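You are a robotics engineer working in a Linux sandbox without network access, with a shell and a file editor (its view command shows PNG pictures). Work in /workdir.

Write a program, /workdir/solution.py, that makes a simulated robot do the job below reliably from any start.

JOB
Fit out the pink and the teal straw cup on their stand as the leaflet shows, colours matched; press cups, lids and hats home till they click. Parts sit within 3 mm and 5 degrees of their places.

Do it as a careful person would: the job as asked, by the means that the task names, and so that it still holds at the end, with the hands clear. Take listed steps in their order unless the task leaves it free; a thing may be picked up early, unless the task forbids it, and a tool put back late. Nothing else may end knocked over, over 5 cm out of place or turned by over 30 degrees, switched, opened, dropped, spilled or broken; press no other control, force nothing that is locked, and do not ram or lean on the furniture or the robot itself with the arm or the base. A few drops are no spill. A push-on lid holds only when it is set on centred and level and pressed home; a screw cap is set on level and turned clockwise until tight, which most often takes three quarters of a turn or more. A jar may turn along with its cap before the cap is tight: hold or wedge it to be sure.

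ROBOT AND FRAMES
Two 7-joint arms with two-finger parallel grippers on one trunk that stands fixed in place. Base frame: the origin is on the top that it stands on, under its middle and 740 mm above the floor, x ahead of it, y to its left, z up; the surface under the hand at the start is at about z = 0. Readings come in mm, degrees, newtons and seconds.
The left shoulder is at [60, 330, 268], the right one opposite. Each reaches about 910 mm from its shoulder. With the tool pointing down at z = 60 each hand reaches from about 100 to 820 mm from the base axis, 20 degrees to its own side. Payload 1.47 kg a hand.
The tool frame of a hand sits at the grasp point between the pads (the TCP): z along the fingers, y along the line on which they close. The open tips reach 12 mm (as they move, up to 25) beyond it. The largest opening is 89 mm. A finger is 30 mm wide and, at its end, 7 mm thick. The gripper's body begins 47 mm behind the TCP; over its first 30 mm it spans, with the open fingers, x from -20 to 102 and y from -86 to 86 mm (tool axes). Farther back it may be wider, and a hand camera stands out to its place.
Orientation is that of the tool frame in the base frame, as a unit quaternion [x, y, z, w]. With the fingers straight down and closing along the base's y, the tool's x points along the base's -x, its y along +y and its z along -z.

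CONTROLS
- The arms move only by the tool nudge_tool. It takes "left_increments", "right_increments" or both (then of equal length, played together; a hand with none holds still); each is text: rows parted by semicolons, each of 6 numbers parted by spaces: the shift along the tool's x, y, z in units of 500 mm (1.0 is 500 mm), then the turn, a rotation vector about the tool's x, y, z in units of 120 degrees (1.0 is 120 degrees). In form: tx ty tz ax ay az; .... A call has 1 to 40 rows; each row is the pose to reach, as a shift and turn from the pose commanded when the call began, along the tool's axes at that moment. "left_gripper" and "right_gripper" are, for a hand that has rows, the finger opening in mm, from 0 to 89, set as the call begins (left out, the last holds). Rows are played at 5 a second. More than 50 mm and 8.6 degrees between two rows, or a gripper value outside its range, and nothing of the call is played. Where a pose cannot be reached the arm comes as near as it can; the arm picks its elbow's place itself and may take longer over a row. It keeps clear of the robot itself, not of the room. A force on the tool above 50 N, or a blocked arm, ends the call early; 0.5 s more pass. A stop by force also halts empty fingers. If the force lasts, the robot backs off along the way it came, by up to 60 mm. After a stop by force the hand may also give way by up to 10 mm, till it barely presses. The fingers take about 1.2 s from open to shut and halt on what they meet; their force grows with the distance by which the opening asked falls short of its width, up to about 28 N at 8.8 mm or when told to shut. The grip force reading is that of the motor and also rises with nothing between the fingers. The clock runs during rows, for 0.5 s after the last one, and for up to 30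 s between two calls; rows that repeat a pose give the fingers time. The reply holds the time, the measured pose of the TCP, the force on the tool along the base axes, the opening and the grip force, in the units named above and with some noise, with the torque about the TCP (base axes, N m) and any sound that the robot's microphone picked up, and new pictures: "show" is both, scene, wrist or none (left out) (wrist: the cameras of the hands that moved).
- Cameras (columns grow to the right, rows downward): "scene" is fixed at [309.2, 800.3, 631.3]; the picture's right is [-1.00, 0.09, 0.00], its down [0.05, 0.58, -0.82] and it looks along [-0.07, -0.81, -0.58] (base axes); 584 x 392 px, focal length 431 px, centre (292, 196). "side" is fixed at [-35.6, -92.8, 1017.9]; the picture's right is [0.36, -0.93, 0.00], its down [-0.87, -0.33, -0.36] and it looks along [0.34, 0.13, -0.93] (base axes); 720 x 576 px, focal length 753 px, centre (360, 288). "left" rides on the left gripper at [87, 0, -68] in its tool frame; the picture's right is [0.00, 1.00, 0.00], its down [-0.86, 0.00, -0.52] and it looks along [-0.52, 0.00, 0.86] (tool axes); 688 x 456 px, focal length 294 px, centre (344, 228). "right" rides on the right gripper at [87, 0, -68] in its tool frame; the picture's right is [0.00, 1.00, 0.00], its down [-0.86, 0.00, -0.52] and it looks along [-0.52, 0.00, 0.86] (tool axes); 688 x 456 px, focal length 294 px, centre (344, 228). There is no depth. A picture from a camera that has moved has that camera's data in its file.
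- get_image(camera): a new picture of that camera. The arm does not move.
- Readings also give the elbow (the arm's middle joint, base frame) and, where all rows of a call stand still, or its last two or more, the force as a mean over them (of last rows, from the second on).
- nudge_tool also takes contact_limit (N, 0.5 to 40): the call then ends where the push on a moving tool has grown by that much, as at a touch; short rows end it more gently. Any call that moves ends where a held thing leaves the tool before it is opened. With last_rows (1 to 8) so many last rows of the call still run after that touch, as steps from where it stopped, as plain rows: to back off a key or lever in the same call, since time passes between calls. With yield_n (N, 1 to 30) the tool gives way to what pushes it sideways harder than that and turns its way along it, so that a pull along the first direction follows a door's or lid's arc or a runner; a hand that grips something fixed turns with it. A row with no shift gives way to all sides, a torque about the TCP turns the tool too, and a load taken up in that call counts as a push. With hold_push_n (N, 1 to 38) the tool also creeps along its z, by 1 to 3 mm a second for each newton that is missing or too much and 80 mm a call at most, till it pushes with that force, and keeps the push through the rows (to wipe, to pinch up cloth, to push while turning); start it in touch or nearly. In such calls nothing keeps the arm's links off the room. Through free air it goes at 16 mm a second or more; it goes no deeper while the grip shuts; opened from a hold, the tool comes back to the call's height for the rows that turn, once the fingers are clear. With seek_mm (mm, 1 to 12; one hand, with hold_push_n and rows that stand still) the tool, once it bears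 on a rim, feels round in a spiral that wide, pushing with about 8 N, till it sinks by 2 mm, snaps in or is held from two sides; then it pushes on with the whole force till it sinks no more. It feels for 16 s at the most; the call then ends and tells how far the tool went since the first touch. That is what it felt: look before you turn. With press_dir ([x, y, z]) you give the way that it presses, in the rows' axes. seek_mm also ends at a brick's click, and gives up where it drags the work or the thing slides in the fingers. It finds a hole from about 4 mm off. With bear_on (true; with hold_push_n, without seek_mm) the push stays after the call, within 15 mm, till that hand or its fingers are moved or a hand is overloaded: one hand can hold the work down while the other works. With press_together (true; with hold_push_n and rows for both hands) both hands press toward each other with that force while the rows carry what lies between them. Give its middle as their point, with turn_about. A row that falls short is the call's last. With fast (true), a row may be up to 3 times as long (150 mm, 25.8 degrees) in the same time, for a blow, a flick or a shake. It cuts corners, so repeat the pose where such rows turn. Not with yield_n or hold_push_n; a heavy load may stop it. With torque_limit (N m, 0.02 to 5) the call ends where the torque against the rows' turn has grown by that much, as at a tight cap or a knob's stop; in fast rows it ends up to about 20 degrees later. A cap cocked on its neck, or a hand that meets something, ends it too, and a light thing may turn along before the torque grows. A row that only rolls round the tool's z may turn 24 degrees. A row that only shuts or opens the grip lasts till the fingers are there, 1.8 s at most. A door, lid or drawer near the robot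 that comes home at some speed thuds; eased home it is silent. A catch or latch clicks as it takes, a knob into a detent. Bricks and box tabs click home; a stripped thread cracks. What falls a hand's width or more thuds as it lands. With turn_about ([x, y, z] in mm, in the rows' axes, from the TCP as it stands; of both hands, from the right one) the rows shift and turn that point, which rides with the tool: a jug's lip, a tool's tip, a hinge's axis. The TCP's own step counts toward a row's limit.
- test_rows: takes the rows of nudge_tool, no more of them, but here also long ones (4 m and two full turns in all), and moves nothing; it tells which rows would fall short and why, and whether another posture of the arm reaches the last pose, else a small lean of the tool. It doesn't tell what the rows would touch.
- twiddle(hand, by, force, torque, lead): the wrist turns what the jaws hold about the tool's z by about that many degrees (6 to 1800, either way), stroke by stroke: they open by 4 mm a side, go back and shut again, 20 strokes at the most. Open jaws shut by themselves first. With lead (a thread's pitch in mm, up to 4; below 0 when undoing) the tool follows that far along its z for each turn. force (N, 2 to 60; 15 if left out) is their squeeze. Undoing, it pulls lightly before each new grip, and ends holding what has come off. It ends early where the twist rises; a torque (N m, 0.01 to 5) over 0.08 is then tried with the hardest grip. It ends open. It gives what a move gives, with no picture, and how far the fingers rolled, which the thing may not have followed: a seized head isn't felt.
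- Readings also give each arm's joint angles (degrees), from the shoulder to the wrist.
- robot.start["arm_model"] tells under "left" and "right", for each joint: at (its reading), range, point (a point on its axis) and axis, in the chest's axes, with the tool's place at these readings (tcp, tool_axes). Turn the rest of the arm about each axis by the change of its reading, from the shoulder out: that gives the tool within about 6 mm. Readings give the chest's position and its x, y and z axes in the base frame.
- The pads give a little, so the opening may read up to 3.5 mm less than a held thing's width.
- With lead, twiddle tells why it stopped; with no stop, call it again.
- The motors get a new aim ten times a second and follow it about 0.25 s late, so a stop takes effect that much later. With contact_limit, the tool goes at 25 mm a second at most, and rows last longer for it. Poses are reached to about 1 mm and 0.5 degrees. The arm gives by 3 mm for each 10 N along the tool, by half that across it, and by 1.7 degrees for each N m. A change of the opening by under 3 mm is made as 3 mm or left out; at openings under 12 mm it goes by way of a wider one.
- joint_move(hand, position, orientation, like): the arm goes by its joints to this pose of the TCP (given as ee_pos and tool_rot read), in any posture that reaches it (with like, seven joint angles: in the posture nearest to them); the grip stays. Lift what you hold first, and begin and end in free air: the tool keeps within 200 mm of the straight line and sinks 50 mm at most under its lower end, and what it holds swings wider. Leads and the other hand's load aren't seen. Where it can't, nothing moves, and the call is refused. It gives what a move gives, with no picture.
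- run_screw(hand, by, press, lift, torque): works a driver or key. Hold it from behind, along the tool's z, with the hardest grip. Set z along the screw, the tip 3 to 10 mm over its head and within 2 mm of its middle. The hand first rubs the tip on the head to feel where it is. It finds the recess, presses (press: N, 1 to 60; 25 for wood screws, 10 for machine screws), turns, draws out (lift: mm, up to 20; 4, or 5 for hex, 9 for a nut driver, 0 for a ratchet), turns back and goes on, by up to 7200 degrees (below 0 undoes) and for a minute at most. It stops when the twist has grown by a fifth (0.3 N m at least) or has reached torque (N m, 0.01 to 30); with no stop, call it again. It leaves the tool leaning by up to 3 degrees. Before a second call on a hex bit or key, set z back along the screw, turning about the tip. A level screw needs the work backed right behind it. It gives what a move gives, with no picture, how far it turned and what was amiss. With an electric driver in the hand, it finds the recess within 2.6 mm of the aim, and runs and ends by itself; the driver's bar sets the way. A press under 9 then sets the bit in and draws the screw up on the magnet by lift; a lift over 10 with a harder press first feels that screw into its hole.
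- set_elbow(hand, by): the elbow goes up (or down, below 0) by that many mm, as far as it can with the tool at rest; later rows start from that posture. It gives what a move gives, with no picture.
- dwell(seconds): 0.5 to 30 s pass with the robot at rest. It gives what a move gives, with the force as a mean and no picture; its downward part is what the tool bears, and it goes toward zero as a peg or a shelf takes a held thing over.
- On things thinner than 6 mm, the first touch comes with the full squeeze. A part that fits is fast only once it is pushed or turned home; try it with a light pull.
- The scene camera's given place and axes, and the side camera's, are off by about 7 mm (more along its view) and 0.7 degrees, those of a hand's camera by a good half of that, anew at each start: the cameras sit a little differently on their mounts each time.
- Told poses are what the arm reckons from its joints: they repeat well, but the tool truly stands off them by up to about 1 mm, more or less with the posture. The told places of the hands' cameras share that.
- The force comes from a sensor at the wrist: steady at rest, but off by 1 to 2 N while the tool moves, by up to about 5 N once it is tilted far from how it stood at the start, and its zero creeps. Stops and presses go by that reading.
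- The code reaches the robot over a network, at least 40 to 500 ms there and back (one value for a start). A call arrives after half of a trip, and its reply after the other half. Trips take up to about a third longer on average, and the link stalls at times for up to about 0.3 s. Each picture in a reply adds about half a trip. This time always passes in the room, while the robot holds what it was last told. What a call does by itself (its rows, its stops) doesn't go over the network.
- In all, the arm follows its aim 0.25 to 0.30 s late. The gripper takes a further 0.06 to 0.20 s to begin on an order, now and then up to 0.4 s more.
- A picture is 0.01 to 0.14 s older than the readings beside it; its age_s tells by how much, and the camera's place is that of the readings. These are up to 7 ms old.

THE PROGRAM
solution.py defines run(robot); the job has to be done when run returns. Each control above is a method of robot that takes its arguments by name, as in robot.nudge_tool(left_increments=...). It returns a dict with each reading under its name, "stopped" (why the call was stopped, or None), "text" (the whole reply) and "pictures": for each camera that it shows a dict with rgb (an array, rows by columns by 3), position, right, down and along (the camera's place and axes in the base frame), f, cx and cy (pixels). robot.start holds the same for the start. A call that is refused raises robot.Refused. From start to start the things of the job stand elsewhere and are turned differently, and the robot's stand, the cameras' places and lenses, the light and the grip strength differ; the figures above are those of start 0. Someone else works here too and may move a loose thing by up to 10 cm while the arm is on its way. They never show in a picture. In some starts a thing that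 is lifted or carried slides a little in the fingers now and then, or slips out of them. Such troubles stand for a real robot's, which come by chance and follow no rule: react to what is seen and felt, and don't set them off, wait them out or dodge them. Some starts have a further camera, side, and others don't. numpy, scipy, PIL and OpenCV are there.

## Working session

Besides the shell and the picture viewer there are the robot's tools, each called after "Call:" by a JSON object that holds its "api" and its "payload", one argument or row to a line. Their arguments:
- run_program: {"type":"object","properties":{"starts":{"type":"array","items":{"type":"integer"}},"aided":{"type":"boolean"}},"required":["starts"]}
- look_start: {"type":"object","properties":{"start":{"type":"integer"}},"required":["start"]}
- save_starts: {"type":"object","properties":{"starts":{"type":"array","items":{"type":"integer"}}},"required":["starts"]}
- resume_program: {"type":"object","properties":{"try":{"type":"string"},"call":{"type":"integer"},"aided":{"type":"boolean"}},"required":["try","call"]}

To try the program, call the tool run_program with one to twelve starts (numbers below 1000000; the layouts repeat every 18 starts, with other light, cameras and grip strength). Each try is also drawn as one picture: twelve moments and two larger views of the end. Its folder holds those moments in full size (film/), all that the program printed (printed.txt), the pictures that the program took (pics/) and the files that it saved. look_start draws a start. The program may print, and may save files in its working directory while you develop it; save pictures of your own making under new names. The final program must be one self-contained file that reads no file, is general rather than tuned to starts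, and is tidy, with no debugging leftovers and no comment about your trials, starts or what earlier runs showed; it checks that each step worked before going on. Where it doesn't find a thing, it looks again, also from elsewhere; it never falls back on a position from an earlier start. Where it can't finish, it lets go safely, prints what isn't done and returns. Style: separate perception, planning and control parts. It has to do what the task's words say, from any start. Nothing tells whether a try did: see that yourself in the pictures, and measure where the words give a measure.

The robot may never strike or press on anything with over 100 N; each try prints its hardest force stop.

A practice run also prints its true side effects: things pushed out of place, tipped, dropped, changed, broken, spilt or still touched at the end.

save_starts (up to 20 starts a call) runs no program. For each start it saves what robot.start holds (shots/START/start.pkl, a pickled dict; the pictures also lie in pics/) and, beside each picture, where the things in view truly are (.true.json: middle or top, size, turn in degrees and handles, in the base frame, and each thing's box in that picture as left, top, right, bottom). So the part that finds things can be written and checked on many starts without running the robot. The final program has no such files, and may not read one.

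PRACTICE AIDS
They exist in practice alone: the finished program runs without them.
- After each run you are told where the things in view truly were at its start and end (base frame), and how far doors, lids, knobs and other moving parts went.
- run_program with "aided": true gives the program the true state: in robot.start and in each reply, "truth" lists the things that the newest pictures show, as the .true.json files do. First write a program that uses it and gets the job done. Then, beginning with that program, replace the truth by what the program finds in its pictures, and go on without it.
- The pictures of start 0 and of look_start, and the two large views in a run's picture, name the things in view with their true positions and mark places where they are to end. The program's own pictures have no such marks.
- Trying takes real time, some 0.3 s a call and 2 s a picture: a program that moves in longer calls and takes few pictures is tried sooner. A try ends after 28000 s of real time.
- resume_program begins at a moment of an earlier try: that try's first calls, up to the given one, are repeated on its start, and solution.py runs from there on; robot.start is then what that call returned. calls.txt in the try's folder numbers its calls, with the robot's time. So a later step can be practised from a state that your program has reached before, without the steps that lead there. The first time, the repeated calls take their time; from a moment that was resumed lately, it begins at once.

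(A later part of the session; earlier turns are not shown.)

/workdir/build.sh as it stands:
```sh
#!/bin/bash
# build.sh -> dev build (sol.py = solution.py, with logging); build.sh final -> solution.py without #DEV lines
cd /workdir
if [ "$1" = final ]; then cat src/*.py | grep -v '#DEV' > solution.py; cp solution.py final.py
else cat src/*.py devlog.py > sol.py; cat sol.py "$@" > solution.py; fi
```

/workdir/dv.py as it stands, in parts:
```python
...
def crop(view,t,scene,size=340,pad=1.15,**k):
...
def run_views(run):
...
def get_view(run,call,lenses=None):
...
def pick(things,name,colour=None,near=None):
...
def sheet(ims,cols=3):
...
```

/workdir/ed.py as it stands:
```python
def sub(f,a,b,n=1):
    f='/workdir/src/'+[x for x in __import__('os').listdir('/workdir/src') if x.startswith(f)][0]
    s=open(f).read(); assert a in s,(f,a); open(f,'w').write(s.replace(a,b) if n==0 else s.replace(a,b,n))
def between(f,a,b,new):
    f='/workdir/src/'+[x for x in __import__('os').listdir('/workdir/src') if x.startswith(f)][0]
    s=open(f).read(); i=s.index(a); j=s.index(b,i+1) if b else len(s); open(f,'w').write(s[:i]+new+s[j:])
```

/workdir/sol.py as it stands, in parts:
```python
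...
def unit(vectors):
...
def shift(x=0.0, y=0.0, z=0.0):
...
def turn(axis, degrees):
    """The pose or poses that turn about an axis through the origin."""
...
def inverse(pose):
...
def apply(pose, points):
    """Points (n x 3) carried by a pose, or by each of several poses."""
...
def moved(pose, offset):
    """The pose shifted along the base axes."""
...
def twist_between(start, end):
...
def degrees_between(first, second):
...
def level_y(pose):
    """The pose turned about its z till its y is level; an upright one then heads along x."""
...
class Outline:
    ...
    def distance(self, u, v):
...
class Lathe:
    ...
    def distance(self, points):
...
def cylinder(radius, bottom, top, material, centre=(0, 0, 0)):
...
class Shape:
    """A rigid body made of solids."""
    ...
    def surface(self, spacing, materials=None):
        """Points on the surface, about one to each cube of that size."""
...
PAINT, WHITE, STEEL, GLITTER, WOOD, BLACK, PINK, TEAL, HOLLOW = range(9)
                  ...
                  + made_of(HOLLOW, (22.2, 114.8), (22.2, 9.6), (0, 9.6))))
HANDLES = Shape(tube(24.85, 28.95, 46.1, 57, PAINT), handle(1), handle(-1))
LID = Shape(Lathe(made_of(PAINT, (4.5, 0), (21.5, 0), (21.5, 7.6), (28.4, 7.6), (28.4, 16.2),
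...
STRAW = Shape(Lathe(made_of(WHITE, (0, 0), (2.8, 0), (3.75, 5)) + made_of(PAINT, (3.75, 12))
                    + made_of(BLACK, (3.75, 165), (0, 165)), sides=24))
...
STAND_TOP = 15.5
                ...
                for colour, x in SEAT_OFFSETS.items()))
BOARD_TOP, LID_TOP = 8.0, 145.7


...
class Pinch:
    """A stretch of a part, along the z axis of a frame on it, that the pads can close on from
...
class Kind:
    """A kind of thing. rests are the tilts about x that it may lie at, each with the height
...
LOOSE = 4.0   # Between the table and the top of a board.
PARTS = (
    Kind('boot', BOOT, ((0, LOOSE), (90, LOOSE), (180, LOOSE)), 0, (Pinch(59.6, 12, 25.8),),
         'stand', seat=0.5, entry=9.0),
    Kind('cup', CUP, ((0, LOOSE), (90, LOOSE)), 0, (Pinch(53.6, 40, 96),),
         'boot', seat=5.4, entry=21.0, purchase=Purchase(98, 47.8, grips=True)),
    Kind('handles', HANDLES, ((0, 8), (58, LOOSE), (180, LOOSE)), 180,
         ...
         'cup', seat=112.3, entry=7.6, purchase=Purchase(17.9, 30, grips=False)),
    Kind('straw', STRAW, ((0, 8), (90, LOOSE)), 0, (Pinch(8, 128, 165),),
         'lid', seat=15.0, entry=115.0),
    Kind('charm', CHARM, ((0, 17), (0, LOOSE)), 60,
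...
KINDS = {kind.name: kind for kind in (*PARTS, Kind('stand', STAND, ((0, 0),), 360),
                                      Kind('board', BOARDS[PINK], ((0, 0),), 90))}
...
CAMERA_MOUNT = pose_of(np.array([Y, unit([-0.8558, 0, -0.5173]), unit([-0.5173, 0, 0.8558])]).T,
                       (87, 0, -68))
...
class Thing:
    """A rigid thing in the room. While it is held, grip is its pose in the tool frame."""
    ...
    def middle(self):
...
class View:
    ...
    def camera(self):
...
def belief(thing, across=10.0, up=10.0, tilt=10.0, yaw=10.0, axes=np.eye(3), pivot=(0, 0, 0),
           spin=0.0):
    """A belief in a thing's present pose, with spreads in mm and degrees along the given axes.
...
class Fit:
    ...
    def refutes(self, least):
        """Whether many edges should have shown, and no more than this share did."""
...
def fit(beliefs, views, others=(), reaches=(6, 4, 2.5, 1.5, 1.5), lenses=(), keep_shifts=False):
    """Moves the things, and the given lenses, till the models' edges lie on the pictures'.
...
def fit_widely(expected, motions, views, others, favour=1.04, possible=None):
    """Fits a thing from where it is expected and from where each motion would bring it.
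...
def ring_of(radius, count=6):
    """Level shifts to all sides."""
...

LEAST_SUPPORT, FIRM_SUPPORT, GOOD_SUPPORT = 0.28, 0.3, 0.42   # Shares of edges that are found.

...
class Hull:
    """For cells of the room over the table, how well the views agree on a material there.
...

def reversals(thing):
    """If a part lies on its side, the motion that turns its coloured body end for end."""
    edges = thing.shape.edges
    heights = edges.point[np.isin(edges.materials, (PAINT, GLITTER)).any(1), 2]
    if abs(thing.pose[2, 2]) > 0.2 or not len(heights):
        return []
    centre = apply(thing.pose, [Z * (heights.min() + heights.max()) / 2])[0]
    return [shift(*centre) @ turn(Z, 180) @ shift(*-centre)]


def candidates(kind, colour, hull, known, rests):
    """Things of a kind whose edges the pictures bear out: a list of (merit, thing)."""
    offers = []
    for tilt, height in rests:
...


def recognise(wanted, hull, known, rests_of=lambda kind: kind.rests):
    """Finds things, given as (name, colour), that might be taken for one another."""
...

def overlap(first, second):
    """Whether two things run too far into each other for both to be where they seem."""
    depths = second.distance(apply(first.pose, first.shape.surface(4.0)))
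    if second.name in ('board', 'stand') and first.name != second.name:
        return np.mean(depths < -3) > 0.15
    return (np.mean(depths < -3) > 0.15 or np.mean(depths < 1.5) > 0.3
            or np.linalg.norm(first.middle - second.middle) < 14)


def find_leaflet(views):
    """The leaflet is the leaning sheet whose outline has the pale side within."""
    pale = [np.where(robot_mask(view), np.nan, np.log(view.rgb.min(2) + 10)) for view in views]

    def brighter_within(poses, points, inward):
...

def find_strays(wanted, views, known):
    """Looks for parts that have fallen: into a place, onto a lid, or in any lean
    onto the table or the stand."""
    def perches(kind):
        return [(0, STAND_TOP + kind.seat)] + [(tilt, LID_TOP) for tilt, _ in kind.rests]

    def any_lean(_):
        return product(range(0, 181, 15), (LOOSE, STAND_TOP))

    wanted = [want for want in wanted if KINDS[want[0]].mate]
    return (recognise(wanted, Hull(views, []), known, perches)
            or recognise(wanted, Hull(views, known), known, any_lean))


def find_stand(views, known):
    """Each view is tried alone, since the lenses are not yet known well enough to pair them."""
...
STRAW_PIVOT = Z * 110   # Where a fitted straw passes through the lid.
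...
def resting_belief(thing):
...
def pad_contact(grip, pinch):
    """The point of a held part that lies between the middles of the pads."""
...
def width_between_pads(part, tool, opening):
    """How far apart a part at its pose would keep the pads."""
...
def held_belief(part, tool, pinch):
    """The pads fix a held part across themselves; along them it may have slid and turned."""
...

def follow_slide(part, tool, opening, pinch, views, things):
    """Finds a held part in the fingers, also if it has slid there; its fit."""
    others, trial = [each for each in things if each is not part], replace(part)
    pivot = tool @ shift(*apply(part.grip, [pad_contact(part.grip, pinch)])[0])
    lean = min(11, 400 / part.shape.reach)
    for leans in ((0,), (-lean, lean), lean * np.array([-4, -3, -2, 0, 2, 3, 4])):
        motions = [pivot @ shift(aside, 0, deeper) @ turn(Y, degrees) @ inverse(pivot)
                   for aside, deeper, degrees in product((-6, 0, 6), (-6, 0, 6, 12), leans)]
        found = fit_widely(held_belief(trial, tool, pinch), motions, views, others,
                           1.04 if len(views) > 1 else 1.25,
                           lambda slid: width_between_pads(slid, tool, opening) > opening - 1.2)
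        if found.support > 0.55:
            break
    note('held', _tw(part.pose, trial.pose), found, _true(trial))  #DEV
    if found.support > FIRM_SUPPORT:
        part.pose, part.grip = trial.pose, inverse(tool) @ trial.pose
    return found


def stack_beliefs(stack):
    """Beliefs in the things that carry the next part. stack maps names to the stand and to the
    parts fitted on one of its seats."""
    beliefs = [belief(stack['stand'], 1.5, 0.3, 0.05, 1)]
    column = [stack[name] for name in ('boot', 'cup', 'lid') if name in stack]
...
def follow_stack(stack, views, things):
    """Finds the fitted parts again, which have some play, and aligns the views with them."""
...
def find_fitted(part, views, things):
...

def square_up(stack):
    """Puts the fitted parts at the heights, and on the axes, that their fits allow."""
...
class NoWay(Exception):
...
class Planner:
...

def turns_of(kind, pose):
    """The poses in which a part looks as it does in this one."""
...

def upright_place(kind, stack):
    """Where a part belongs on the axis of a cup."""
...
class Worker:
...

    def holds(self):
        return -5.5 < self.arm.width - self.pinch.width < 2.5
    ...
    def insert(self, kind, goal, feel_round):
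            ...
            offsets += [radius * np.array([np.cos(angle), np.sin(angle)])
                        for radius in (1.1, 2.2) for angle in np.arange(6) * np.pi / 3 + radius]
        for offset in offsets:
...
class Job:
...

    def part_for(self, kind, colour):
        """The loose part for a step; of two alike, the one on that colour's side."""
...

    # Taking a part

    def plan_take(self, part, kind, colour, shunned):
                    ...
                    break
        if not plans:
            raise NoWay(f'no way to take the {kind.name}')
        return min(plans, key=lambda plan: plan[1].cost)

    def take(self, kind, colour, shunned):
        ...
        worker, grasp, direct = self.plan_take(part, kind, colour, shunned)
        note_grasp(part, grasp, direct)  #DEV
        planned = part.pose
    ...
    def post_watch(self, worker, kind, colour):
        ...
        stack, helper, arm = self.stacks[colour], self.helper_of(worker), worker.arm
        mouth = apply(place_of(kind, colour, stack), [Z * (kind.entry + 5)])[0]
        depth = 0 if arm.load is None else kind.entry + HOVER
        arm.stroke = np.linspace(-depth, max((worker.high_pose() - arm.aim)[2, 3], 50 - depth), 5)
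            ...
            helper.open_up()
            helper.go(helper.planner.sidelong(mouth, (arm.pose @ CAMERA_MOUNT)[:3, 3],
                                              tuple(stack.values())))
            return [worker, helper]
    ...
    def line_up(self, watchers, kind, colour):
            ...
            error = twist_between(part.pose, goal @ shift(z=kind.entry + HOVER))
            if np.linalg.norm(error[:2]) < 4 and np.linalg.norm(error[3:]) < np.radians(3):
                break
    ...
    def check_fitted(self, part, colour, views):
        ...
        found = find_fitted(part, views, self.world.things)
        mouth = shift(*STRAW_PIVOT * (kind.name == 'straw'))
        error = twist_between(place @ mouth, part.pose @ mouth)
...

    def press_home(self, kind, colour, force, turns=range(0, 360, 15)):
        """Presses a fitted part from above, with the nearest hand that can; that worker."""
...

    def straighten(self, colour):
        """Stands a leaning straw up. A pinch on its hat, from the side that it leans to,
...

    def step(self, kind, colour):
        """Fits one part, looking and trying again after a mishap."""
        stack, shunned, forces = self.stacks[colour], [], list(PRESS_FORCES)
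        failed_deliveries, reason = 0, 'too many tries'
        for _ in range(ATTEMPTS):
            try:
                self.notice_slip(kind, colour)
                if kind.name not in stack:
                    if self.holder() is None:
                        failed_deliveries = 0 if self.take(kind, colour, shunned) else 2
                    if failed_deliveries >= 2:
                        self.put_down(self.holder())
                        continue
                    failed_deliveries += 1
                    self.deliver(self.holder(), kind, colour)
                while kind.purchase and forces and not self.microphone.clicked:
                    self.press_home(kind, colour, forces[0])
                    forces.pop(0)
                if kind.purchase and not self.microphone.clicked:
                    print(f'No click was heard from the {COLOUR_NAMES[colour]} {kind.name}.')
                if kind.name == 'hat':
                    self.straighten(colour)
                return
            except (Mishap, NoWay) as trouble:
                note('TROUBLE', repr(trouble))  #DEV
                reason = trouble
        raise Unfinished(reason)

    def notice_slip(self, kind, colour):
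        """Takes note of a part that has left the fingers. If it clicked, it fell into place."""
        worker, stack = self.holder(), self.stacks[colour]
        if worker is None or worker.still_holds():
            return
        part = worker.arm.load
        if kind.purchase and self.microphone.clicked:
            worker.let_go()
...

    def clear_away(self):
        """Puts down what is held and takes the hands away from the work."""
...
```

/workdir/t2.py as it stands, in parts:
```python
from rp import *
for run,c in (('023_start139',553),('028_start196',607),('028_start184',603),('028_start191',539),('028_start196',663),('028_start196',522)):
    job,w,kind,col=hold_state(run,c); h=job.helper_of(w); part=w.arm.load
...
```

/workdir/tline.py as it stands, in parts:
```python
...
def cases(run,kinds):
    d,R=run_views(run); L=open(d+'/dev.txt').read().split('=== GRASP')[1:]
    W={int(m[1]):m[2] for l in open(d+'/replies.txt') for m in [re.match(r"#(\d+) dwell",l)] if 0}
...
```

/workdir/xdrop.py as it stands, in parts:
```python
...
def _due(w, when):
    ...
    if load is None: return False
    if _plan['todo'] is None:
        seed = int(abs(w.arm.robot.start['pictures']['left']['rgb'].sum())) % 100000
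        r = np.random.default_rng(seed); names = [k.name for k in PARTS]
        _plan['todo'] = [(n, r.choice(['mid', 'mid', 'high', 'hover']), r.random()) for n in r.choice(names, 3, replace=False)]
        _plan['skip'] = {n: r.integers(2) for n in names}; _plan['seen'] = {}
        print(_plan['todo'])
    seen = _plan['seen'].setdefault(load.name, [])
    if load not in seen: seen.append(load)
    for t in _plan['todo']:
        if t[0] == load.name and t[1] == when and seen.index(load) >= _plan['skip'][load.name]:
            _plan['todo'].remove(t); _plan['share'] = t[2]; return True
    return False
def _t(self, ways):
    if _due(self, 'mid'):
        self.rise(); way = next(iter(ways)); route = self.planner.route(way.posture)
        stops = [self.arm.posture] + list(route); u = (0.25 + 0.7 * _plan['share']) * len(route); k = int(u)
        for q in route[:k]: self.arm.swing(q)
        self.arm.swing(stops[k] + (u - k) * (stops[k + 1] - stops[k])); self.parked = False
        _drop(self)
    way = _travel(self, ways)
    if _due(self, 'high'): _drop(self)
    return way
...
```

```bash
cd /workdir && python3 - <<'E'
from ed import *
sub('20',"""Kind('straw', STRAW, ((0, 8), (90, LOOSE)), 0, (Pinch(8, 128, 165),),""","""Kind('straw', STRAW, ((0, 8), (90, LOOSE)), 0,
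         (Pinch(8, 128, 165), Pinch(8, 55, 105, cost=12)),""")

# flips
between('45',"def reversals(","def candidates(",'''def reversals(thing):
    """Motions after which a part looks much as before: end for end if it lies on its side,
    and upside down if it is a lid or a boot."""
    edges, pose = thing.shape.edges, level_y(thing.pose)
    heights = edges.point[np.isin(edges.materials, (PAINT, GLITTER)).any(1), 2]
    if not len(heights) or abs(pose[2, 2]) > 0.2 and thing.name not in ('lid', 'boot'):
        return []
    centres = [(heights.min() + heights.max()) / 2] + [LID_RIM] * (thing.name == 'lid')
    return [pose @ shift(z=centre) @ turn(X, 180) @ shift(z=-centre) @ inverse(pose)
            for centre in centres]


''')
sub('20',"BOARD_TOP, LID_TOP = 8.0, 145.7","BOARD_TOP, LID_TOP = 8.0, 145.7\nLID_RIM = 12.6   # The middle of a lid's flange.")
between('47',"def follow_slide(","def stack_beliefs(",'''def follow_slide(part, tool, opening, pinch, views, things):
    """Finds a held part in the fingers, also if it has slid there."""
    others = [each for each in things if each is not part]
    pivot = tool @ shift(*apply(part.grip, [pad_contact(part.grip, pinch)])[0])
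    lean, best = min(11, 400 / part.shape.reach), None
    favour = 1.04 if len(views) > 1 else 1.25
    for leans in ((0,), (-lean, lean), lean * np.array([-4, -3, -2, 2, 3, 4])):
        trial = replace(part)
        motions = [pivot @ shift(aside, 0, deeper) @ turn(Y, degrees) @ inverse(pivot)
                   for aside, deeper, degrees in product((-6, 0, 6), (-6, 0, 6, 12), leans)]
        found = fit_widely(held_belief(trial, tool, pinch), motions + reversals(trial), views,
                           others, favour,
                           lambda slid: width_between_pads(slid, tool, opening) > opening - 1.2)
        if best is None or found.merit > favour * best[0].merit:
            best = found, trial.pose
        if best[0].support > 0.55:
            break
    note('held', _tw(part.pose, best[1]), best[0], _true(trial))  #DEV
    if best[0].support > FIRM_SUPPORT:
        part.pose, part.grip = best[1], inverse(tool) @ best[1]


''')
E
./build.sh; cat > tflip2.py <<'E'
from tline import *
M.note_lineup=lambda *a:0; M.note=print if 0 else (lambda *a:0)
for run,kinds in (('029_start202',['boo']),('029_start202',['boot']),('028_start184',['boot']),('029_start205',['lid'])):
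    for name,w,pitch,c0,cs in cases(run,kinds):
        part,before,mid,T,tilt,ok,views,things=run_case(run,name,w,c0,cs)
        print(run,name,c0,(part.middle-T).round(1),degrees_between(part.pose[:3,2],Z).round(1),tilt,ok,flush=True)
for calls in ((536,),(539,),(536,539)):
    vs=[get_view('029_start205',c) for c in calls]; things=vs[0][1]; lid=pick(things,'lid',PINK)
    for m in [np.eye(4)]+reversals(lid):
        t=replace(lid,pose=m@lid.pose); f=fit([resting_belief(t)],[v for v,_ in vs],[x for x in things if x is not lid])[0]; print(calls,M._fmt(t),M._fmt(f),round(f.merit,2))
cv2.imwrite('v/a.png',sheet([crop(v,lid,things,size=400,pad=1.6,edges=False) for v,_ in vs],2))
E
python3 tflip2.py; tail -n 32 a.txt | cut -c1-130; tail -n 11 b.txt | cut -c1-130
```

```text
029_start202 boot 44 [ 0.  -0.6  0.6] 29.3 29 True
029_start202 boot 95 [-0.1  0.3  1.1] 0.1 0 True
029_start202 boot 133 [-1.1  0.7 -0.3] 0.2 0 True
028_start184 boot 42 [-0.5 -0.2  0.3] 28.6 29 True
028_start184 boot 88 [-0.9  0.5 -0.2] 0.2 0 True
029_start205 lid 550 [0.1 0.2 0.8] 179.3 179 True
029_start205 lid 611 [ 0.3 -1.2  0.9] 0.4 0 True
(536,) <lidp [322.2, -18.1, 11.5] t18.6 h-70> [0.78/108] 3.19
(536,) <lidp [322.2, -17.4, 12.1] t164.0 h-76> [0.55/132] 2.4
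(536,) <lidp [322.7, -19.8, 17.8] t163.7 h-70> [0.69/127] 2.95
(539,) <lidp [322.3, -17.9, 11.6] t17.5 h-70> [0.66/162] 3.06
(539,) <lidp [322.8, -19.4, 15.7] t162.3 h-76> [0.66/217] 3.32
(539,) <lidp [322.9, -19.8, 17.8] t162.9 h-74> [0.66/223] 3.34
(536, 539) <lidp [322.2, -18.0, 11.6] t17.5 h-70> [0.72/268] 3.84
(536, 539) <lidp [322.8, -19.5, 16.1] t162.5 h-71> [0.67/347] 3.9
(536, 539) <lidp [322.8, -19.8, 17.7] t163.0 h-71> [0.68/348] 3.91
ok   hat 0 L15 t0 h8 [262. 279.] stand [  63. -223.] l c9 p15 w19 6s
ok   hat 1 L8 t106 h8 [219. 119.] stand [  76. -130.] l c6 p60 w19 7s
ok   hat 2 L15 t70 h8 [338. -76.] stand [  5. 136.] r c5 p30 w19 9s
ok   hat 3 L14 t0 h8 [ 282. -265.] stand [ 134. -196.] r c8 p8 w19 6s
ok   hat 4 L13 t70 h8 [281. 163.] stand [  31. -165.] l c5 p30 w19 8s
ok   hat 5 L12 t106 h15.5 [313.  13.] stand [ -8. -25.] r c17 p158 w20m 16s -> t106 r c7 p75 w19 7s
ok   hat 6 L8 t70 h0 [129. 154.] stand [ 169. -159.] l c6 p22 w19 8s
ok   hat 7 L17 t0 h8 [330. 263.] stand [-197.  -90.] l c7 p0 w19 6s
ok   hat 8 L12 t70 h0 [ 369. -150.] stand [155.  31.] r c18 p15 w19 13s -> t0 r c7 p0 w19 6s
ok   hat 9 L7 t70 h0 [ 95. 260.] stand [  56. -255.] l c31 p55 w29m 357s -> t70 l c6 p45 w19 9s
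ok   hat 10 L13 t106 h0 [189. 233.] stand [ 128. -228.] l c8 p75 w19 8s
ok   hat 11 L2 t0 h8 [ 218. -243.] stand [ 209. -117.] r c10 p22 w19 6s
ok   hat 12 L11 t106 h8 [ 298. -174.] stand [ -37. -192.] r c6 p60 w19 7s
ok   hat 13 L16 t70 h8 [231. 214.] stand [-175.    3.] l c8 p15 w19 10s
ok   hat 14 L2 t70 h0 [243. -76.] stand [  41. -100.] r c5 p30 w19 6s
ok   hat 15 L16 t70 h0 [378.  87.] stand [ 2. 83.] l c6 p60 w19 8s
ok   hat 16 L9 t0 h0 [238. 203.] stand [146. 120.] l c12 p8 w19 6s
ok   hat 17 L13 t0 h0 [195. 193.] stand [ 118. -189.] l c10 p15 w19 6s
ok   hat 18 L16 t106 h8 [ 259. -226.] stand [ 236. -157.] r c10 p75 w19 8s
ok   hat 19 L10 t106 h0 [374.  36.] stand [-34.  77.] l c11 p75 w19 5s
ok   straw 0 L15 t90 h8 [347. 348.] stand [ -26. -287.] l c14 p90 w8 14s
FAIL straw 1 L8 t90 h8 [375. 266.] stand [ -69. -287.] NOWAY 10s
ok   straw 2 L15 t90 h8 [ 397. -203.] stand [-47. 266.] r c14 p90 w8 13s
ok   straw 3 L14 t90 h8 [ 299. -269.] stand [ 152. -194.] r c12 p90 w8 14s
ok   straw 4 L13 t90 h8 [339. 240.] stand [ -22. -246.] l c13 p90 w8 13s
ok   straw 5 L12 t90 h8 [356. 278.] stand [-273.   18.] l c12 p90 w8 12s
FAIL straw 6 L8 t90 h8 [348. 219.] stand [ -46. -238.] NOWAY 22s
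ok   straw 7 L17 t90 h8 [343. 289.] stand [-223.  -80.] l c12 p90 w8 14s
ok   straw 8 L12 t90 h8 [ 374. -293.] stand [298.  36.] r c14 p90 w8 20s
ok   boot 1 L8 t90 h0 [205.  64.] stand [ 86. -74.] l c10 p75 w60 26s
ok   boot 2 L15 t180 h15.5 [337.  61.] stand [-1. -0.] l c9 p135 w60 15s -> t90 l c6 p45 w60 26s
ok   boot 3 L14 t0 h0 [ 188. -136.] stand [  -0. -109.] r c5 p30 w60 33s
ok   boot 4 L13 t90 h0 [301. 101.] stand [   6. -105.] l c9 p45 w60 24s
ok   boot 5 L12 t0 h0 [231.  35.] stand [ -30. -107.] l c3 p0 w60 1s
ok   boot 6 L8 t90 h0 [117.  59.] stand [174. -63.] l c6 p45 w60 28s
ok   boot 7 L17 t180 h0 [305. 139.] stand [ -71. -102.] l c9 p120 w60 12s -> t90 l c10 p75 w60 24s
ok   boot 8 L12 t0 h0 [229. -36.] stand [  41. -109.] r c3 p0 w60 1s
ok   boot 9 L7 t90 h0 [124. 175.] stand [  57. -165.] l c6 p75 w60 120s -> t90 l c5 p45 w60 12s
ok   boot 10 L13 t0 h0 [269.  98.] stand [ 38. -99.] l c4 p8 w60 14s
ok   boot 11 L2 t0 h0 [ 254. -107.] stand [ 72. -87.] r c4 p8 w60 15s
```

View /workdir/v/a.png

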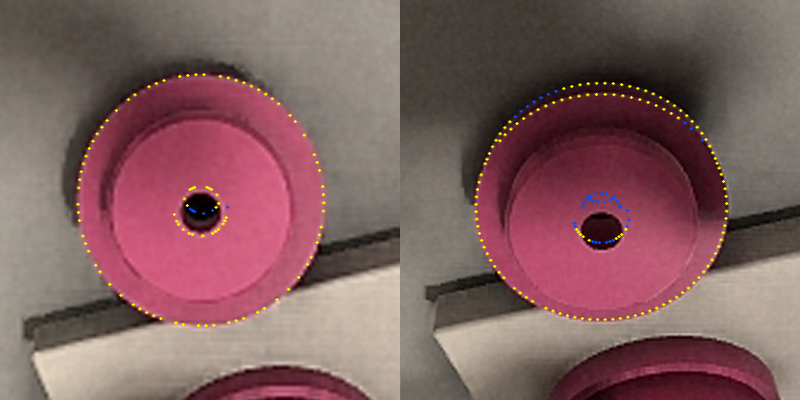

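```bash
cd /workdir && cat > tflip3.py <<'E'
from tline import *
M.note_lineup=lambda *a:0; M.note=lambda *a:0
for d in sorted(glob.glob('runs/02[38]_start*')):
    run=d[5:]; _,R=run_views(run); out=[]
    for m in re.finditer(r'#(\d+) === GRASP <(lid|boot)([pt])',open(d+'/dev.txt').read()):
        cs=[c for c in R if c>int(m[1])][:2]; vs=[get_view(run,c) for c in cs]; things=vs[1][1]; lid=pick(things,m[2],PINK if m[3]=='p' else TEAL)
        rs=[]
        for views in ([vs[0][0]],[vs[1][0]],[v for v,_ in vs]):
            me=[]
            for mo in [np.eye(4)]+reversals(lid):
                t=replace(lid,pose=mo@lid.pose); me.append(fit([resting_belief(t)],views,[x for x in things if x is not lid],(6,4,2.5,1.5))[0].merit)
            rs.append(max(me[1:])/me[0])
        out.append(f"{m[2]}{degrees_between(lid.pose[:3,2],Z):.0f} "+'/'.join(f'{r:.2f}' for r in rs))
    print(run,*out,sep=' | ',flush=True)
E
python3 tflip3.py
```

```text
023_start126 | boot0 0.65/0.73/0.69 | boot12 0.85/0.80/0.80 | lid0 0.66/0.63/0.64 | lid0 0.45/0.52/0.46
023_start128 | boot16 0.72/0.79/0.77 | boot0 0.58/0.64/0.57 | lid0 0.52/0.63/0.57 | lid0 0.55/0.36/0.45
023_start131 | boot0 0.58/0.72/0.65 | boot0 0.58/0.66/0.59 | lid0 0.58/0.65/0.60 | lid0 0.61/0.55/0.59
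023_start133 | boot0 0.65/0.81/0.73 | boot0 0.61/0.68/0.62 | boot0 0.72/0.61/0.72 | lid0 0.65/0.65/0.65 | lid0 0.61/0.70/0.67
023_start134 | boot0 0.63/0.74/0.66 | boot15 0.68/0.70/0.64 | lid0 0.63/0.58/0.60 | lid0 0.61/0.67/0.65
023_start138 | boot0 0.52/0.61/0.54 | boot0 0.58/0.68/0.61 | lid0 0.60/0.67/0.64 | lid0 0.60/0.67/0.63
023_start139 | boot0 0.62/0.69/0.62 | boot0 0.55/0.64/0.57 | lid0 0.63/0.66/0.65 | lid0 0.57/0.64/0.61
023_start141 | boot0 0.57/0.71/0.65 | boot0 0.54/0.45/0.56 | lid0 0.70/0.68/0.61 | lid0 0.62/0.68/0.64
023_start143 | boot0 0.64/0.69/0.65 | boot0 0.60/0.69/0.61 | lid0 0.58/0.68/0.63 | lid0 0.52/0.56/0.52
028_start181 | boot0 0.66/0.77/0.70 | boot12 0.73/0.59/0.64 | lid0 0.65/0.67/0.66 | lid0 0.76/0.38/0.48
028_start183 | boot0 0.47/0.60/0.54 | boot0 0.61/0.67/0.61
028_start184 | boot0 0.64/0.65/0.70 | boot0 0.56/0.65/0.58 | lid0 0.64/0.62/0.63 | lid0 0.59/0.66/0.64
028_start186 | boot0 0.64/0.73/0.67 | boot15 0.86/0.95/0.84 | lid0 0.66/0.68/0.61 | lid0 0.74/0.60/0.61
028_start189 | boot0 0.61/0.71/0.64 | boot176 1.16/1.36/1.24 | boot88 0.66/0.65/0.67 | boot90 0.98/0.99/1.00 | lid0 0.64/0.70/0.67 | lid0 0.64/0.67/0.65
028_start190 | boot0 0.60/0.69/0.65 | boot0 0.59/0.72/0.64 | lid0 0.59/0.67/0.59 | lid0 0.64/0.64/0.61
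028_start191 | boot0 0.42/0.60/0.52 | boot0 0.53/0.40/0.47 | lid0 0.55/0.65/0.56 | lid0 0.62/0.65/0.63
028_start194 | boot14 0.53/0.82/0.76 | boot0 0.60/0.65/0.62 | lid0 0.68/0.57/0.61 | lid0 0.65/0.70/0.66
028_start196 | boot0 0.58/0.58/0.59 | boot0 0.50/0.64/0.54 | lid0 0.65/0.67/0.67 | lid0 0.59/0.63/0.60
```

```bash
cd /workdir && python3 - <<'E'
from ed import *
sub('47',"def square_up(",'''def find_fallen_in(part, views, things):
    """Finds a part near its place, where it may have fallen turned any way; its fit."""
    centre = part.pose @ shift(*part.shape.middle)
    turns = centre @ turn(Z, np.arange(12, KINDS[part.name].period, 12)) @ inverse(centre)
    if len(turns):
        fit_widely(belief(part, 1.5, 2, 0.8, 6), turns, views, things)
    return find_fitted(part, views, things)


def sits_right(part, place):
    mouth = shift(*STRAW_PIVOT * (part.name == 'straw'))
    error = twist_between(place @ mouth, part.pose @ mouth)
    return (np.linalg.norm(error[:2]) < 4.5 and error[2] < 4
            and np.degrees(np.abs(error[3:]).max()) < 4)


def square_up(''')
between('80',"    def part_for(","    # Taking a part",'''    def lacks(self, kind, colour):
        return bool({(kind.name, colour), (kind.name, None)} & set(self.missing()))

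    def inspect(self, kind, colour):
        """Views of a part's place from two sides."""
        stack, views = self.stacks[colour], []
        mouth = mouth_of(kind, colour, stack)
        for worker in sorted(self.workers.values(), key=lambda each: each.parked):
            other_eye = views[0].camera[:3, 3] if views else mouth + Z
            self.helper_of(worker).park()
            try:
                worker.open_up()
                worker.go(worker.planner.sidelong(mouth, other_eye, tuple(stack.values())))
                views.append(worker.look())
            except NoWay:
                continue
        return views

    def look_in_place(self, kind, colour):
        """Looks whether a lost part has fallen into its place. If it sits right, it stays."""
        stack, things, clicked = self.stacks[colour], self.world.things, self.microphone.clicked
        views = self.inspect(kind, colour)
        if not views:
            return
        follow_stack(stack, views, things)
        place = place_of(kind, colour, stack)
        part = Thing(kind.name, kind.shape, place, colour)
        found = find_fallen_in(part, views, things)
        note('in place?', part, _true(part), found, clicked)  #DEV
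        if found.support > (CLICKED_SUPPORT if clicked else GOOD_SUPPORT):
            things.append(part)
            if clicked or sits_right(part, nearest_turn(kind, place, part.pose)):
                stack[kind.name] = part
                square_up(stack)

    def recover(self, kind, colour):
        """Finds a part that is lost."""
        self.look_in_place(kind, colour)
        for _ in range(2 * len(TOURS)):
            if self.lacks(kind, colour):
                views = self.review()
                strays = find_strays(self.missing(), views, self.world.things)
                note('strays', *strays)  #DEV
                self.world.things += strays
        if self.lacks(kind, colour):
            raise Unfinished(f'the {kind.name} was not found')

    def part_for(self, kind, colour):
        """The loose part for a step; of two alike, the one on that colour's side."""
        parts = [part for part in self.loose()
                 if part.name == kind.name and (part.colour == colour or kind.name == 'charm')]
        return min(parts, key=lambda part: part.pose[1, 3] * (1 if colour == PINK else -1))

''')
sub('55',"def upright_place(",'''def mouth_of(kind, colour, stack):
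    """The point just over where a part enters its fit."""
    return apply(place_of(kind, colour, stack), [Z * (kind.entry + 5)])[0]


def upright_place(''')
sub('80',"        mouth = apply(place_of(kind, colour, stack), [Z * (kind.entry + 5)])[0]\n        depth","        depth")
sub('80',"""helper.go(helper.planner.sidelong(mouth, (arm.pose @ CAMERA_MOUNT)[:3, 3],
                                              tuple(stack.values())))""","""helper.go(helper.planner.sidelong(
                mouth_of(kind, colour, stack), (arm.pose @ CAMERA_MOUNT)[:3, 3], tuple(stack.values())))""")
sub('80',"""            if np.linalg.norm(error[:2]) < 4 and""","""            if np.linalg.norm(error[3:]) > np.radians(12):
                raise Mishap(f'the {kind.name} is held askew')
            if np.linalg.norm(error[:2]) < 4 and""")
between('80',"        mouth = shift(*STRAW_PIVOT","    def press_home(",'''        note('result', part, _true(part), 'off', _tw(place, part.pose), found)  #DEV
        if found.refutes(CLICKED_SUPPORT if clicked else LEAST_SUPPORT):
            raise Mishap(f'the {kind.name} is not seen at its place')
        if not clicked and not sits_right(part, place):
            raise Mishap(f'the {kind.name} does not sit right')

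''')
sub('45',"LEAST_SUPPORT, FIRM_SUPPORT, GOOD_SUPPORT = 0.28, 0.3, 0.42   # Shares of edges that are found.","# Shares of a thing's edges that have to be found.\nCLICKED_SUPPORT, LEAST_SUPPORT, FIRM_SUPPORT, GOOD_SUPPORT = 0.15, 0.28, 0.3, 0.42")
between('80',"    def step(","    def clear_away(",'''    def step(self, kind, colour):
        """Fits one part, looking and trying again after a mishap."""
        stack, shunned, failed_deliveries = self.stacks[colour], [], 0
        self.microphone.clicked, reason = False, f'the {kind.name} could not be taken well'
        for _ in range(ATTEMPTS):
            try:
                self.notice_slip()
                if self.lacks(kind, colour):
                    self.recover(kind, colour)
                if kind.name not in stack:
                    if self.holder() is None:
                        failed_deliveries = 0 if self.take(kind, colour, shunned) else 2
                    if failed_deliveries >= 2:
                        self.put_down(self.holder())
                        continue
                    failed_deliveries += 1
                    self.deliver(self.holder(), kind, colour)
                if kind.purchase:
                    self.make_click(kind, colour)
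                if kind.name == 'hat':
                    self.straighten(colour)
                return
            except (Mishap, NoWay) as trouble:
                note('TROUBLE', repr(trouble))  #DEV
                reason = trouble
        raise Unfinished(reason)

    def notice_slip(self):
        """A part that has left the fingers is lost."""
        worker = self.holder()
        if worker is not None and not worker.still_holds():
            self.world.things.remove(worker.arm.load)
            worker.forget_load()

''')
sub('80',"    def straighten(",'''    def make_click(self, kind, colour):
        """Presses a part harder and harder till it clicks. If it never does, it is not fitted."""
        for force in PRESS_FORCES:
            if not self.microphone.clicked:
                self.press_home(kind, colour, force)
        if not self.microphone.clicked:
            del self.stacks[colour][kind.name]
            raise Mishap(f'the {kind.name} does not click')

    def straighten(''')
sub('70',"""                        for radius in (1.1, 2.2) for angle in np.arange(6) * np.pi / 3 + radius]""",
"""                        for radius in (1.1, 2.2, 3.3) for angle in np.arange(6) * np.pi / 3 + radius]""")
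between('45',"def overlap(","def find_leaflet(",'''def overlap(first, second):
    """Whether two things run too far into each other for both to be where they seem."""
    if first.name == 'cup' and second.name not in ('board', 'stand'):
        first, second = second, first
    points = apply(inverse(second.pose) @ first.pose, first.shape.surface(4.0))
    depths = (FILLED_CUP if second.name == 'cup' else second.shape).distance(points)
    if second.name in ('board', 'stand') and first.name != second.name:
        return np.mean(depths < -3) > 0.15
    return (np.mean(depths < -3) > 0.15 or np.mean(depths < 1.5) > 0.3
            or np.linalg.norm(first.middle - second.middle) < 14)


''')
sub('20',"HANDLES = Shape(","FILLED_CUP = cylinder(23.9, 0, 114.8, STEEL)\nHANDLES = Shape(")
E
./build.sh; tail -n 12 a.txt | cut -c1-130; tail -n 8 b.txt | cut -c1-130
```

```text
FAIL straw 6 L8 t90 h8 [348. 219.] stand [ -46. -238.] NOWAY 22s
ok   straw 7 L17 t90 h8 [343. 289.] stand [-223.  -80.] l c12 p90 w8 14s
ok   straw 8 L12 t90 h8 [ 374. -293.] stand [298.  36.] r c14 p90 w8 20s
ok   straw 9 L7 t90 h0 [196. 165.] stand [  -9. -133.] l c13 p90 w8 16s
ok   straw 10 L13 t90 h8 [326. 247.] stand [  -8. -252.] l c13 p90 w8 12s
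ok   straw 11 L2 t90 h8 [ 386. -280.] stand [238.  53.] r c12 p90 w8 18s
ok   straw 12 L11 t90 h8 [ 316. -271.] stand [ -50. -290.] r c17 p90 w8 17s
ok   straw 13 L16 t90 h8 [365. 231.] stand [-134.  132.] l c15 p90 w8 14s
FAIL straw 14 L2 t90 h8 [413. 220.] stand [-264.   54.] NOWAY 22s
FAIL straw 15 L16 t90 h0 [357. 101.] stand [-19.  70.] NOWAY 19s
ok   straw 16 L9 t90 h8 [337. 330.] stand [272.  19.] l c13 p90 w8 12s
ok   straw 17 L13 t90 h8 [341. 207.] stand [ -27. -214.] l c17 p90 w8 12s
ok   boot 10 L13 t0 h0 [269.  98.] stand [ 38. -99.] l c4 p8 w60 14s
ok   boot 11 L2 t0 h0 [ 254. -107.] stand [ 72. -87.] r c4 p8 w60 15s
ok   boot 12 L11 t180 h8 [ 246. -217.] stand [-100. -217.] r c9 p135 w60 20s -> t90 r c6 p45 w60 26s
ok   boot 13 L16 t90 h15.5 [276.  53.] stand [-10. -24.] l c9 p60 w60 31s
ok   boot 14 L2 t90 h0 [218. -68.] stand [  35. -126.] r c7 p60 w60 34s
ok   boot 15 L16 t90 h15.5 [338.  92.] stand [-19.  49.] l c8 p45 w60 23s
ok   boot 16 L9 t90 h15.5 [399. 167.] stand [107. -40.] l c7 p60 w60 24s
ok   boot 17 L13 t0 h0 [231.  89.] stand [ 75. -88.] l c4 p15 w60 16s
```

```bash
cd /workdir && python3 - <<'E'
from ed import *
between('45',"def find_strays(","def find_stand(",'''def find_strays(wanted, views, known):
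    """Looks for parts that have fallen: in any lean onto the table or the stand, or onto a lid."""
    def any_lean(_):
        return product(range(0, 181, 15), (LOOSE, STAND_TOP))

    def on_a_lid(kind):
        return [(tilt, LID_TOP) for tilt, _ in kind.rests]

    wanted = [want for want in wanted if KINDS[want[0]].mate]
    return (recognise(wanted, Hull(views, known), known, any_lean)
            or recognise(wanted, Hull(views, []), known, on_a_lid))


''')
sub('80',"""        if not plans:
            raise NoWay""","""        if not plans:
            self.review(part.middle)
            raise NoWay""")
E
python3 - <<'E'
s=open('/workdir/xdrop.py').read()
i=s.index("    if _plan['todo'] is None:"); j=s.index("def _t(")
s=s[:i]+'''    if _plan['todo'] is None:
        seed = int(abs(w.arm.robot.start['pictures']['left']['rgb'].sum())) % 100000
        r = np.random.default_rng(seed)
        _plan['todo'] = {(k.name, c): (r.choice(['mid'] * 8 + ['high', 'hover']), r.random()) for k in PARTS for c in COLOURS if r.random() < _RATE.get(k.name, 0.3)}
    t = _plan['todo'].get(_plan['step'])
    if t and t[0] == when:
        del _plan['todo'][_plan['step']]; _plan['share'] = t[1]; return True
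    return False
_RATE = {'boot': 0.25, 'cup': 0.25, 'handles': 0.3, 'lid': 0.35, 'straw': 0.45, 'charm': 0.5, 'hat': 0.5}
_step = Job.step
def _s(self, kind, colour):
    _plan['step'] = (kind.name, colour)
    if colour in _plan.setdefault('dead', []): return
    try: _step(self, kind, colour)
    except Unfinished as e:
        print('FAILED', kind.name, colour, e); note('FAILED', kind.name, colour, e); _plan['dead'].append(colour)
        if self.holder(): raise
        for t in self.missing():
            if t[0] == kind.name and t in WANTED: WANTED.remove(t)
Job.step = _s
'''+s[j:]
s=s.replace("(0.25 + 0.7 * _plan['share'])","(0.1 + 0.88 * _plan['share'])")
open('/workdir/xdrop.py','w').write(s)
E
pkill -f tdrop.py; ./build.sh; tail -n 8 a.txt | cut -c1-130; (timeout 500 python3 tdrop.py straw 1,6 & timeout 500 python3 tdrop.py straw 14,15; wait)
```

```text
ok   straw 13 L16 t90 h8 [365. 231.] stand [-134.  132.] l c15 p90 w8 14s
FAIL straw 14 L2 t90 h8 [413. 220.] stand [-264.   54.] NOWAY 22s
FAIL straw 15 L16 t90 h0 [357. 101.] stand [-19.  70.] NOWAY 19s
ok   straw 16 L9 t90 h8 [337. 330.] stand [272.  19.] l c13 p90 w8 12s
ok   straw 17 L13 t90 h8 [341. 207.] stand [ -27. -214.] l c17 p90 w8 12s
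ok   straw 18 L16 t90 h8 [ 349. -180.] stand [232. -56.] r c12 p90 w8 12s
FAIL straw 19 L10 t90 h8 [ 382. -121.] stand [ -3. 231.] NOWAY 42s
ok   cup 0 L15 t0 h8 [347. 294.] stand [ -23. -233.] l c3 p0 w54 1s
ok   straw 1 L8 t90 h8 [375. 266.] stand [ -69. -287.] l c22 p90 w8 42s -> t90 l c11 p90 w8 12s
ok   straw 14 L2 t90 h8 [413. 220.] stand [-264.   54.] r c23 p90 w8 87s -> t90 r c16 p90 w8 17s
ok   straw 6 L8 t90 h8 [348. 219.] stand [ -46. -238.] l c23 p90 w8 84s -> t90 l c11 p90 w8 12sTraceback (most recent call last):
  File "/workdir/tdrop.py", line 42, in <module>
    out,ok=solve(job,part,kind,colour)
           ~~~~~^^^^^^^^^^^^^^^^^^^^^^
  File "/workdir/tdrop.py", line 23, in solve
    try: w,g,direct=job.plan_take(part,kind,colour,[])
                    ~~~~~~~~~~~~~^^^^^^^^^^^^^^^^^^^^^
  File "/workdir/sol.py", line 2568, in plan_take
    self.review(part.middle)
    ~~~~~~~~~~~^^^^^^^^^^^^^
  File "/workdir/sol.py", line 2470, in review
    views, things = self.tour(near), self.world.things
                    ~~~~~~~~~^^^^^^
  File "/workdir/sol.py", line 2410, in tour
    views.append(worker.look_down(x, y))
                 ~~~~~~~~~~~~~~~~^^^^^^
  File "/workdir/sol.py", line 2195, in look_down
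    return self.look()
           ~~~~~~~~~^^
  File "/workdir/sol.py", line 2164, in look
    view = self.arm.look(self.other)
  File "/workdir/sol.py", line 2145, in look
    reply = self.microphone.listen(self.robot.get_image(camera=self.side))
  File "/workdir/sol.py", line 2016, in listen
    for line in reply['text'].splitlines())
                ~~~~~^^^^^^^^
KeyError: 'text'
```

```bash
cd /workdir && sed -n 20,55p src/25_robot.py && python3 - <<'E'
from ed import *
sub('20',"Pinch(8, 55, 105, cost=12)","Pinch(8, 55, 105, cost=4)")
sub('55',"def turns_of(",'''def roomier(world, part):
    """The level shifts that would slide a part to where it has more room, each with its gain."""
    points = apply(part.pose, part.shape.surface(6.0)) + Z * 1.5
    shifts = np.vstack([ring_of(length, 16)[:, :3, 3] for length in (35, 65, 95)])
    passed = np.linspace(0, shifts, 10, axis=1)[:, :, None] + points
    gaps = world.gaps(passed, skip=(part,)).min(2)
    room = sum(world.gaps(passed[:, (0, -1)] + Z * rise, skip=(part,)).mean(2) for rise in (25, 90))
    gains = room[:, 1] - room[:, 0]
    usable = (gaps.min(1) > np.minimum(gaps[:, 0], 0) - 0.5) & (gains > 4)
    return shifts[usable], gains[usable]


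def shoves(planner, part):
    """Yields ways down to beside a part, and on along the stroke by which the shut fingers
    push it to where it has more room."""
    spheres, points = laden_spheres(0), apply(part.pose, part.shape.edges.point)
    leans = np.vstack(turn(Z, np.arange(0, 360, 30))[:, None] @ turn(Y, (180, 160, 200, 140, 220, 125)))
    lows = apply(leans, spheres[:, :3]) - Z * spheres[:, 3:]
    toes = [low[low[:, 2] < low[:, 2].min() + 1].mean(0) for low in lows]
    poised = moved(leans, np.r_[part.middle[:2], points[:, 2].min() + 3] - toes)
    offers = []
    for motion, gain in zip(*roomier(planner.world, part)):
        behind = unit(motion) * (((points - part.middle) @ unit(motion)).min() - 22)
        starts, stroke = moved(poised, behind), motion + unit(motion) * 12
        gaps = np.min([planner.hand_gaps(starts, spheres)]
                      + [planner.hand_gaps(moved(starts, step), spheres, (part,))
                         for step in np.linspace(0, stroke, 8)], axis=0)
        costs = (tightness(gaps, 1.0) + awkwardness(starts) - gain / 8
                 + 3 * (1 - np.abs(starts[:, :3, 1] @ unit(motion))))
        offers += [(cost, start, moved(start, stroke))
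                   for cost, start in zip(costs, starts) if np.isfinite(cost)]
    for _, start, end in sorted(offers, key=lambda offer: offer[0])[:60]:
        (posture,), (cost,) = planner.postures(end[None])
        way = planner.way_down(posture, [start, end], spheres) if cost < RISKY else None
        if way is not None:
            yield way


def turns_of(''')
sub('70',"    def holds(self):",'''    def shove(self, part):
        """Pushes a part out of a nook with the shut fingers."""
        arm = self.arm
        self.open_up(0)
        way = self.travel(shoves(self.planner, part))
        end = arm.chain.tool(way.last_posture)[0]
        note('shove', part, (end - way.tool)[:3, 3], degrees_between(end[:3, 2], -Z))  #DEV
        self.descend(replace(way, tool=moved(way.tool, Z * 25)))
        if not arm.feel(way.tool, TOUCH):
            arm.feel(end, TOUCH)
            arm.glide(moved(arm.aim, 6 * unit((way.tool - end)[:3, 3])))
        self.rise()

    def holds(self):''')
between('80',"        if not plans:","        note_grasp(",'''        return min(plans, key=lambda plan: plan[1].cost, default=None)

    def make_room(self, part):
        """Looks again at a part that cannot be taken, and pushes it clear if it is low."""
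        self.review(part.middle)
        if part not in self.world.things or part.middle[2] > 50:
            return
        for worker in self.workers_near(part.middle):
            self.helper_of(worker).park()
            try:
                worker.shove(part)
            except NoWay:
                continue
            self.world.things.remove(part)
            self.review(part.middle)
            return

    def take(self, kind, colour, shunned):
        """Takes the part for a step; whether it is held so that it can be fitted."""
        part = self.part_for(kind, colour)
        plan = self.plan_take(part, kind, colour, shunned)
        if plan is None:
            self.make_room(part)
            raise NoWay(f'no way to take the {kind.name}')
        worker, grasp, direct = plan
''')
E
python3 - <<'E'
s=open('/workdir/tdrop.py').read()
s=s.replace('''        try: w,g,direct=job.plan_take(part,kind,colour,[])
        except NoWay: return out+[f'NOWAY {time.time()-t0:.0f}s'],False
''','''        plan=job.plan_take(part,kind,colour,[])
        if plan is None:
            out.append(f'NOWAY {time.time()-t0:.0f}s'); t0=time.time()
            for w in job.workers_near(part.middle):
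                job.helper_of(w).park(); w.open_up(0); way=next(shoves(w.planner,part),None)
                if way: break
            else: return out+['NO SHOVE'],False
            d=(w.arm.chain.tool(way.last_posture)[0]-way.tool)[:3,3]; part.pose=moved(part.pose,d-12*unit(d)); out.append(f'shove {d.round()} lean {degrees_between(way.tool[:3,2],-Z):.0f} {time.time()-t0:.0f}s'); w.open_up(); continue
        w,g,direct=plan
''')
open('/workdir/tdrop.py','w').write(s)
E
./build.sh; ((timeout 500 python3 tdrop.py straw 15,19) & (timeout 200 python3 tdrop.py charm 5,5 | head -1; timeout 300 python3 tdrop.py lid 11 12) ; wait)
```

```text
                            ((-14.2, 15.8), (46.5, 51.6), (-7, 8.9))]), spacing=1.0)


def tip_depth(opening):
    """How far the finger tips reach beyond the TCP; they swing forward as they shut."""
    return np.sqrt(55.0 ** 2 - (opening / 2 - 9.0) ** 2) - 30.0


def finger_spheres(opening):
    pad, tip = opening / 2, tip_depth(opening)
    plate = [(x, pad + 3.5, tip - back, 3.5)
             for x in (-12, -6, 0, 6, 12) for back in (3.5, 10, 17, 25, 34)]
    corners = [(x, pad + y, tip - 1, 1) for x in (-14, 14) for y in (1, 6)]
    links = [(0, pad + 8, tip - back, 7) for back in (17, 26, 35)]
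    links += [(0, pad + 13, tip - 47, 14), (0, pad + 27, tip - 60, 13),
              (0, 43 + 0.39 * opening, -42 - 0.32 * opening, 13)]
    one = np.array(plate + corners + links)
    return np.vstack([one, one * [1, -1, 1, 1]])


def hand_spheres(opening):
    return np.vstack([finger_spheres(opening), PALM_SPHERES])


def coarse_hand(opening):
    pad, tip = opening / 2, tip_depth(opening)
    one = np.array([(0, pad + 4, tip - 14, 21), (0, pad + 17, tip - 49, 27),
                    finger_spheres(opening)[-1] * [1, -1, 1, 1]])
    return np.vstack([one, one * [1, -1, 1, 1], PALM_SPHERES])


def carried(pose, spheres):
    return np.c_[apply(pose, spheres[:, :3]), spheres[:, 3]]


class Chain:
ok   charm 5 L12 t0 h0 [256.  78.] stand [-73. -82.] NOWAY 11s shove [-29. -71.   0.] lean 40 1s r c6 p0 w38 1s
FAIL straw 15 L16 t90 h0 [357. 101.] stand [-19.  70.] NOWAY 46s NO SHOVE
FAIL lid 11 L2 t0 h15.5 [373. -33.] stand [-8. 28.] NOWAY 69s NO SHOVE
ok   straw 19 L10 t90 h8 [ 382. -121.] stand [ -3. 231.] NOWAY 107s shove [18. 43.  0.] lean 0 1s r c11 p90 w8 24sTraceback (most recent call last):
  File "/workdir/tdrop.py", line 50, in <module>
    print('ok  ' if ok else 'FAIL',name,seed,f'L{i} t{tilt} h{h}',at,'stand',where,*out,flush=True)
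    ~~~~~^^^^^^^^^^^^^^^^^^^^^^^^^^^^^^^^^^^^^^^^^^^^^^^^^^^^^^^^^^^^^^^^^^^^^^^^^^^^^^^^^^^^^^^^^^
BrokenPipeError: [Errno 32] Broken pipe
Exception ignored on flushing sys.stdout:
BrokenPipeError: [Errno 32] Broken pipe
```

```bash
cd /workdir && python3 - <<'E'
from ed import *
sub('55',"""    shifts = np.vstack([ring_of(length, 16)[:, :3, 3] for length in (35, 65, 95)])
""","""    across = level_y(part.pose)[:3, 1]
    ways = unit(turn(Z, np.arange(0, 360, 15))[:, :3, :3] @ (across * [1, 1, 0]))
    shifts = np.vstack([ways * length for length in (35, 65, 95)])
""")
E
./build.sh; cat > t.py <<'E'
from tdrop import *
for name,seed in (('straw',15),('lid',11)):
    job,part,kind,colour,i,tilt,h=scene(seed,name); print(apply(inverse(job.stand.pose)@part.pose,[[0,0,0],[0,0,165]]).round())
    S,G=roomier(job.world,part); print(np.c_[S@job.stand.pose[:3,:3],G].round())
    for w in job.workers_near(part.middle):
        job.helper_of(w).park(); w.open_up(0); way=next(shoves(w.planner,part),None)
        if way: print((w.arm.chain.tool(way.last_posture)[0]-way.tool)[:3,3]@job.stand.pose[:3,:3],degrees_between(way.tool[:3,2],-Z))
E
python3 t.py
```

```text
[[  63.   76.    3.]
 [-101.   63.    3.]]
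[[ 33.  12.   0.  11.]
 [ 29.  20.   0.  13.]
 [ 23.  27.   0.  13.]
 [ 15.  32.   0.  13.]
 [  7.  34.   0.  13.]
 [ -3.  35.   0.  13.]
 [-12.  33.   0.  12.]
 [-20.  29.   0.  12.]
 [ 65.   5.   0.   7.]
 [ 61.  21.   0.  13.]
 [ 54.  37.   0.  13.]
 [ 42.  49.   0.  13.]
 [ 28.  59.   0.  13.]
 [ 12.  64.   0.  13.]
 [ -5.  65.   0.  12.]
 [ 95.   7.   0.   9.]
 [ 90.  31.   0.  13.]
 [ 78.  54.   0.  12.]
 [ 62.  72.   0.  11.]
 [ 41.  86.   0.  10.]
 [ 18.  93.   0.  10.]]
[[ -8.  28.  15.]
 [ -8.  28. 180.]]
[[ 29.  19.   0.  14.]
 [ 23.  26.   0.  23.]
 [ 16.  31.   0.  29.]
 [  7.  34.   0.  32.]
 [ -2.  35.   0.  31.]
 [-11.  33.   0.  28.]
 [-19.  29.   0.  21.]
 [ 20. -62.   0.   5.]
 [ 55.  35.   0.  20.]
 [ 43.  48.   0.  35.]
 [ 30.  58.   0.  42.]
 [ 14.  64.   0.  44.]
 [ -3.  65.   0.  44.]
 [-20.  62.   0.  43.]
 [-35.  55.   0.  38.]
 [ 29. -90.   0.  29.]
 [ 80.  52.   0.  34.]
 [ 64.  71.   0.  44.]
 [ 43.  85.   0.  47.]
 [ 20.  93.   0.  45.]
 [ -5.  95.   0.  43.]
 [-29.  90.   0.  43.]
 [-52.  80.   0.  44.]]
```

```bash
cd /workdir && ./build.sh xdrop.py && python3 -c "import solution"
```

```text
(no output)
```

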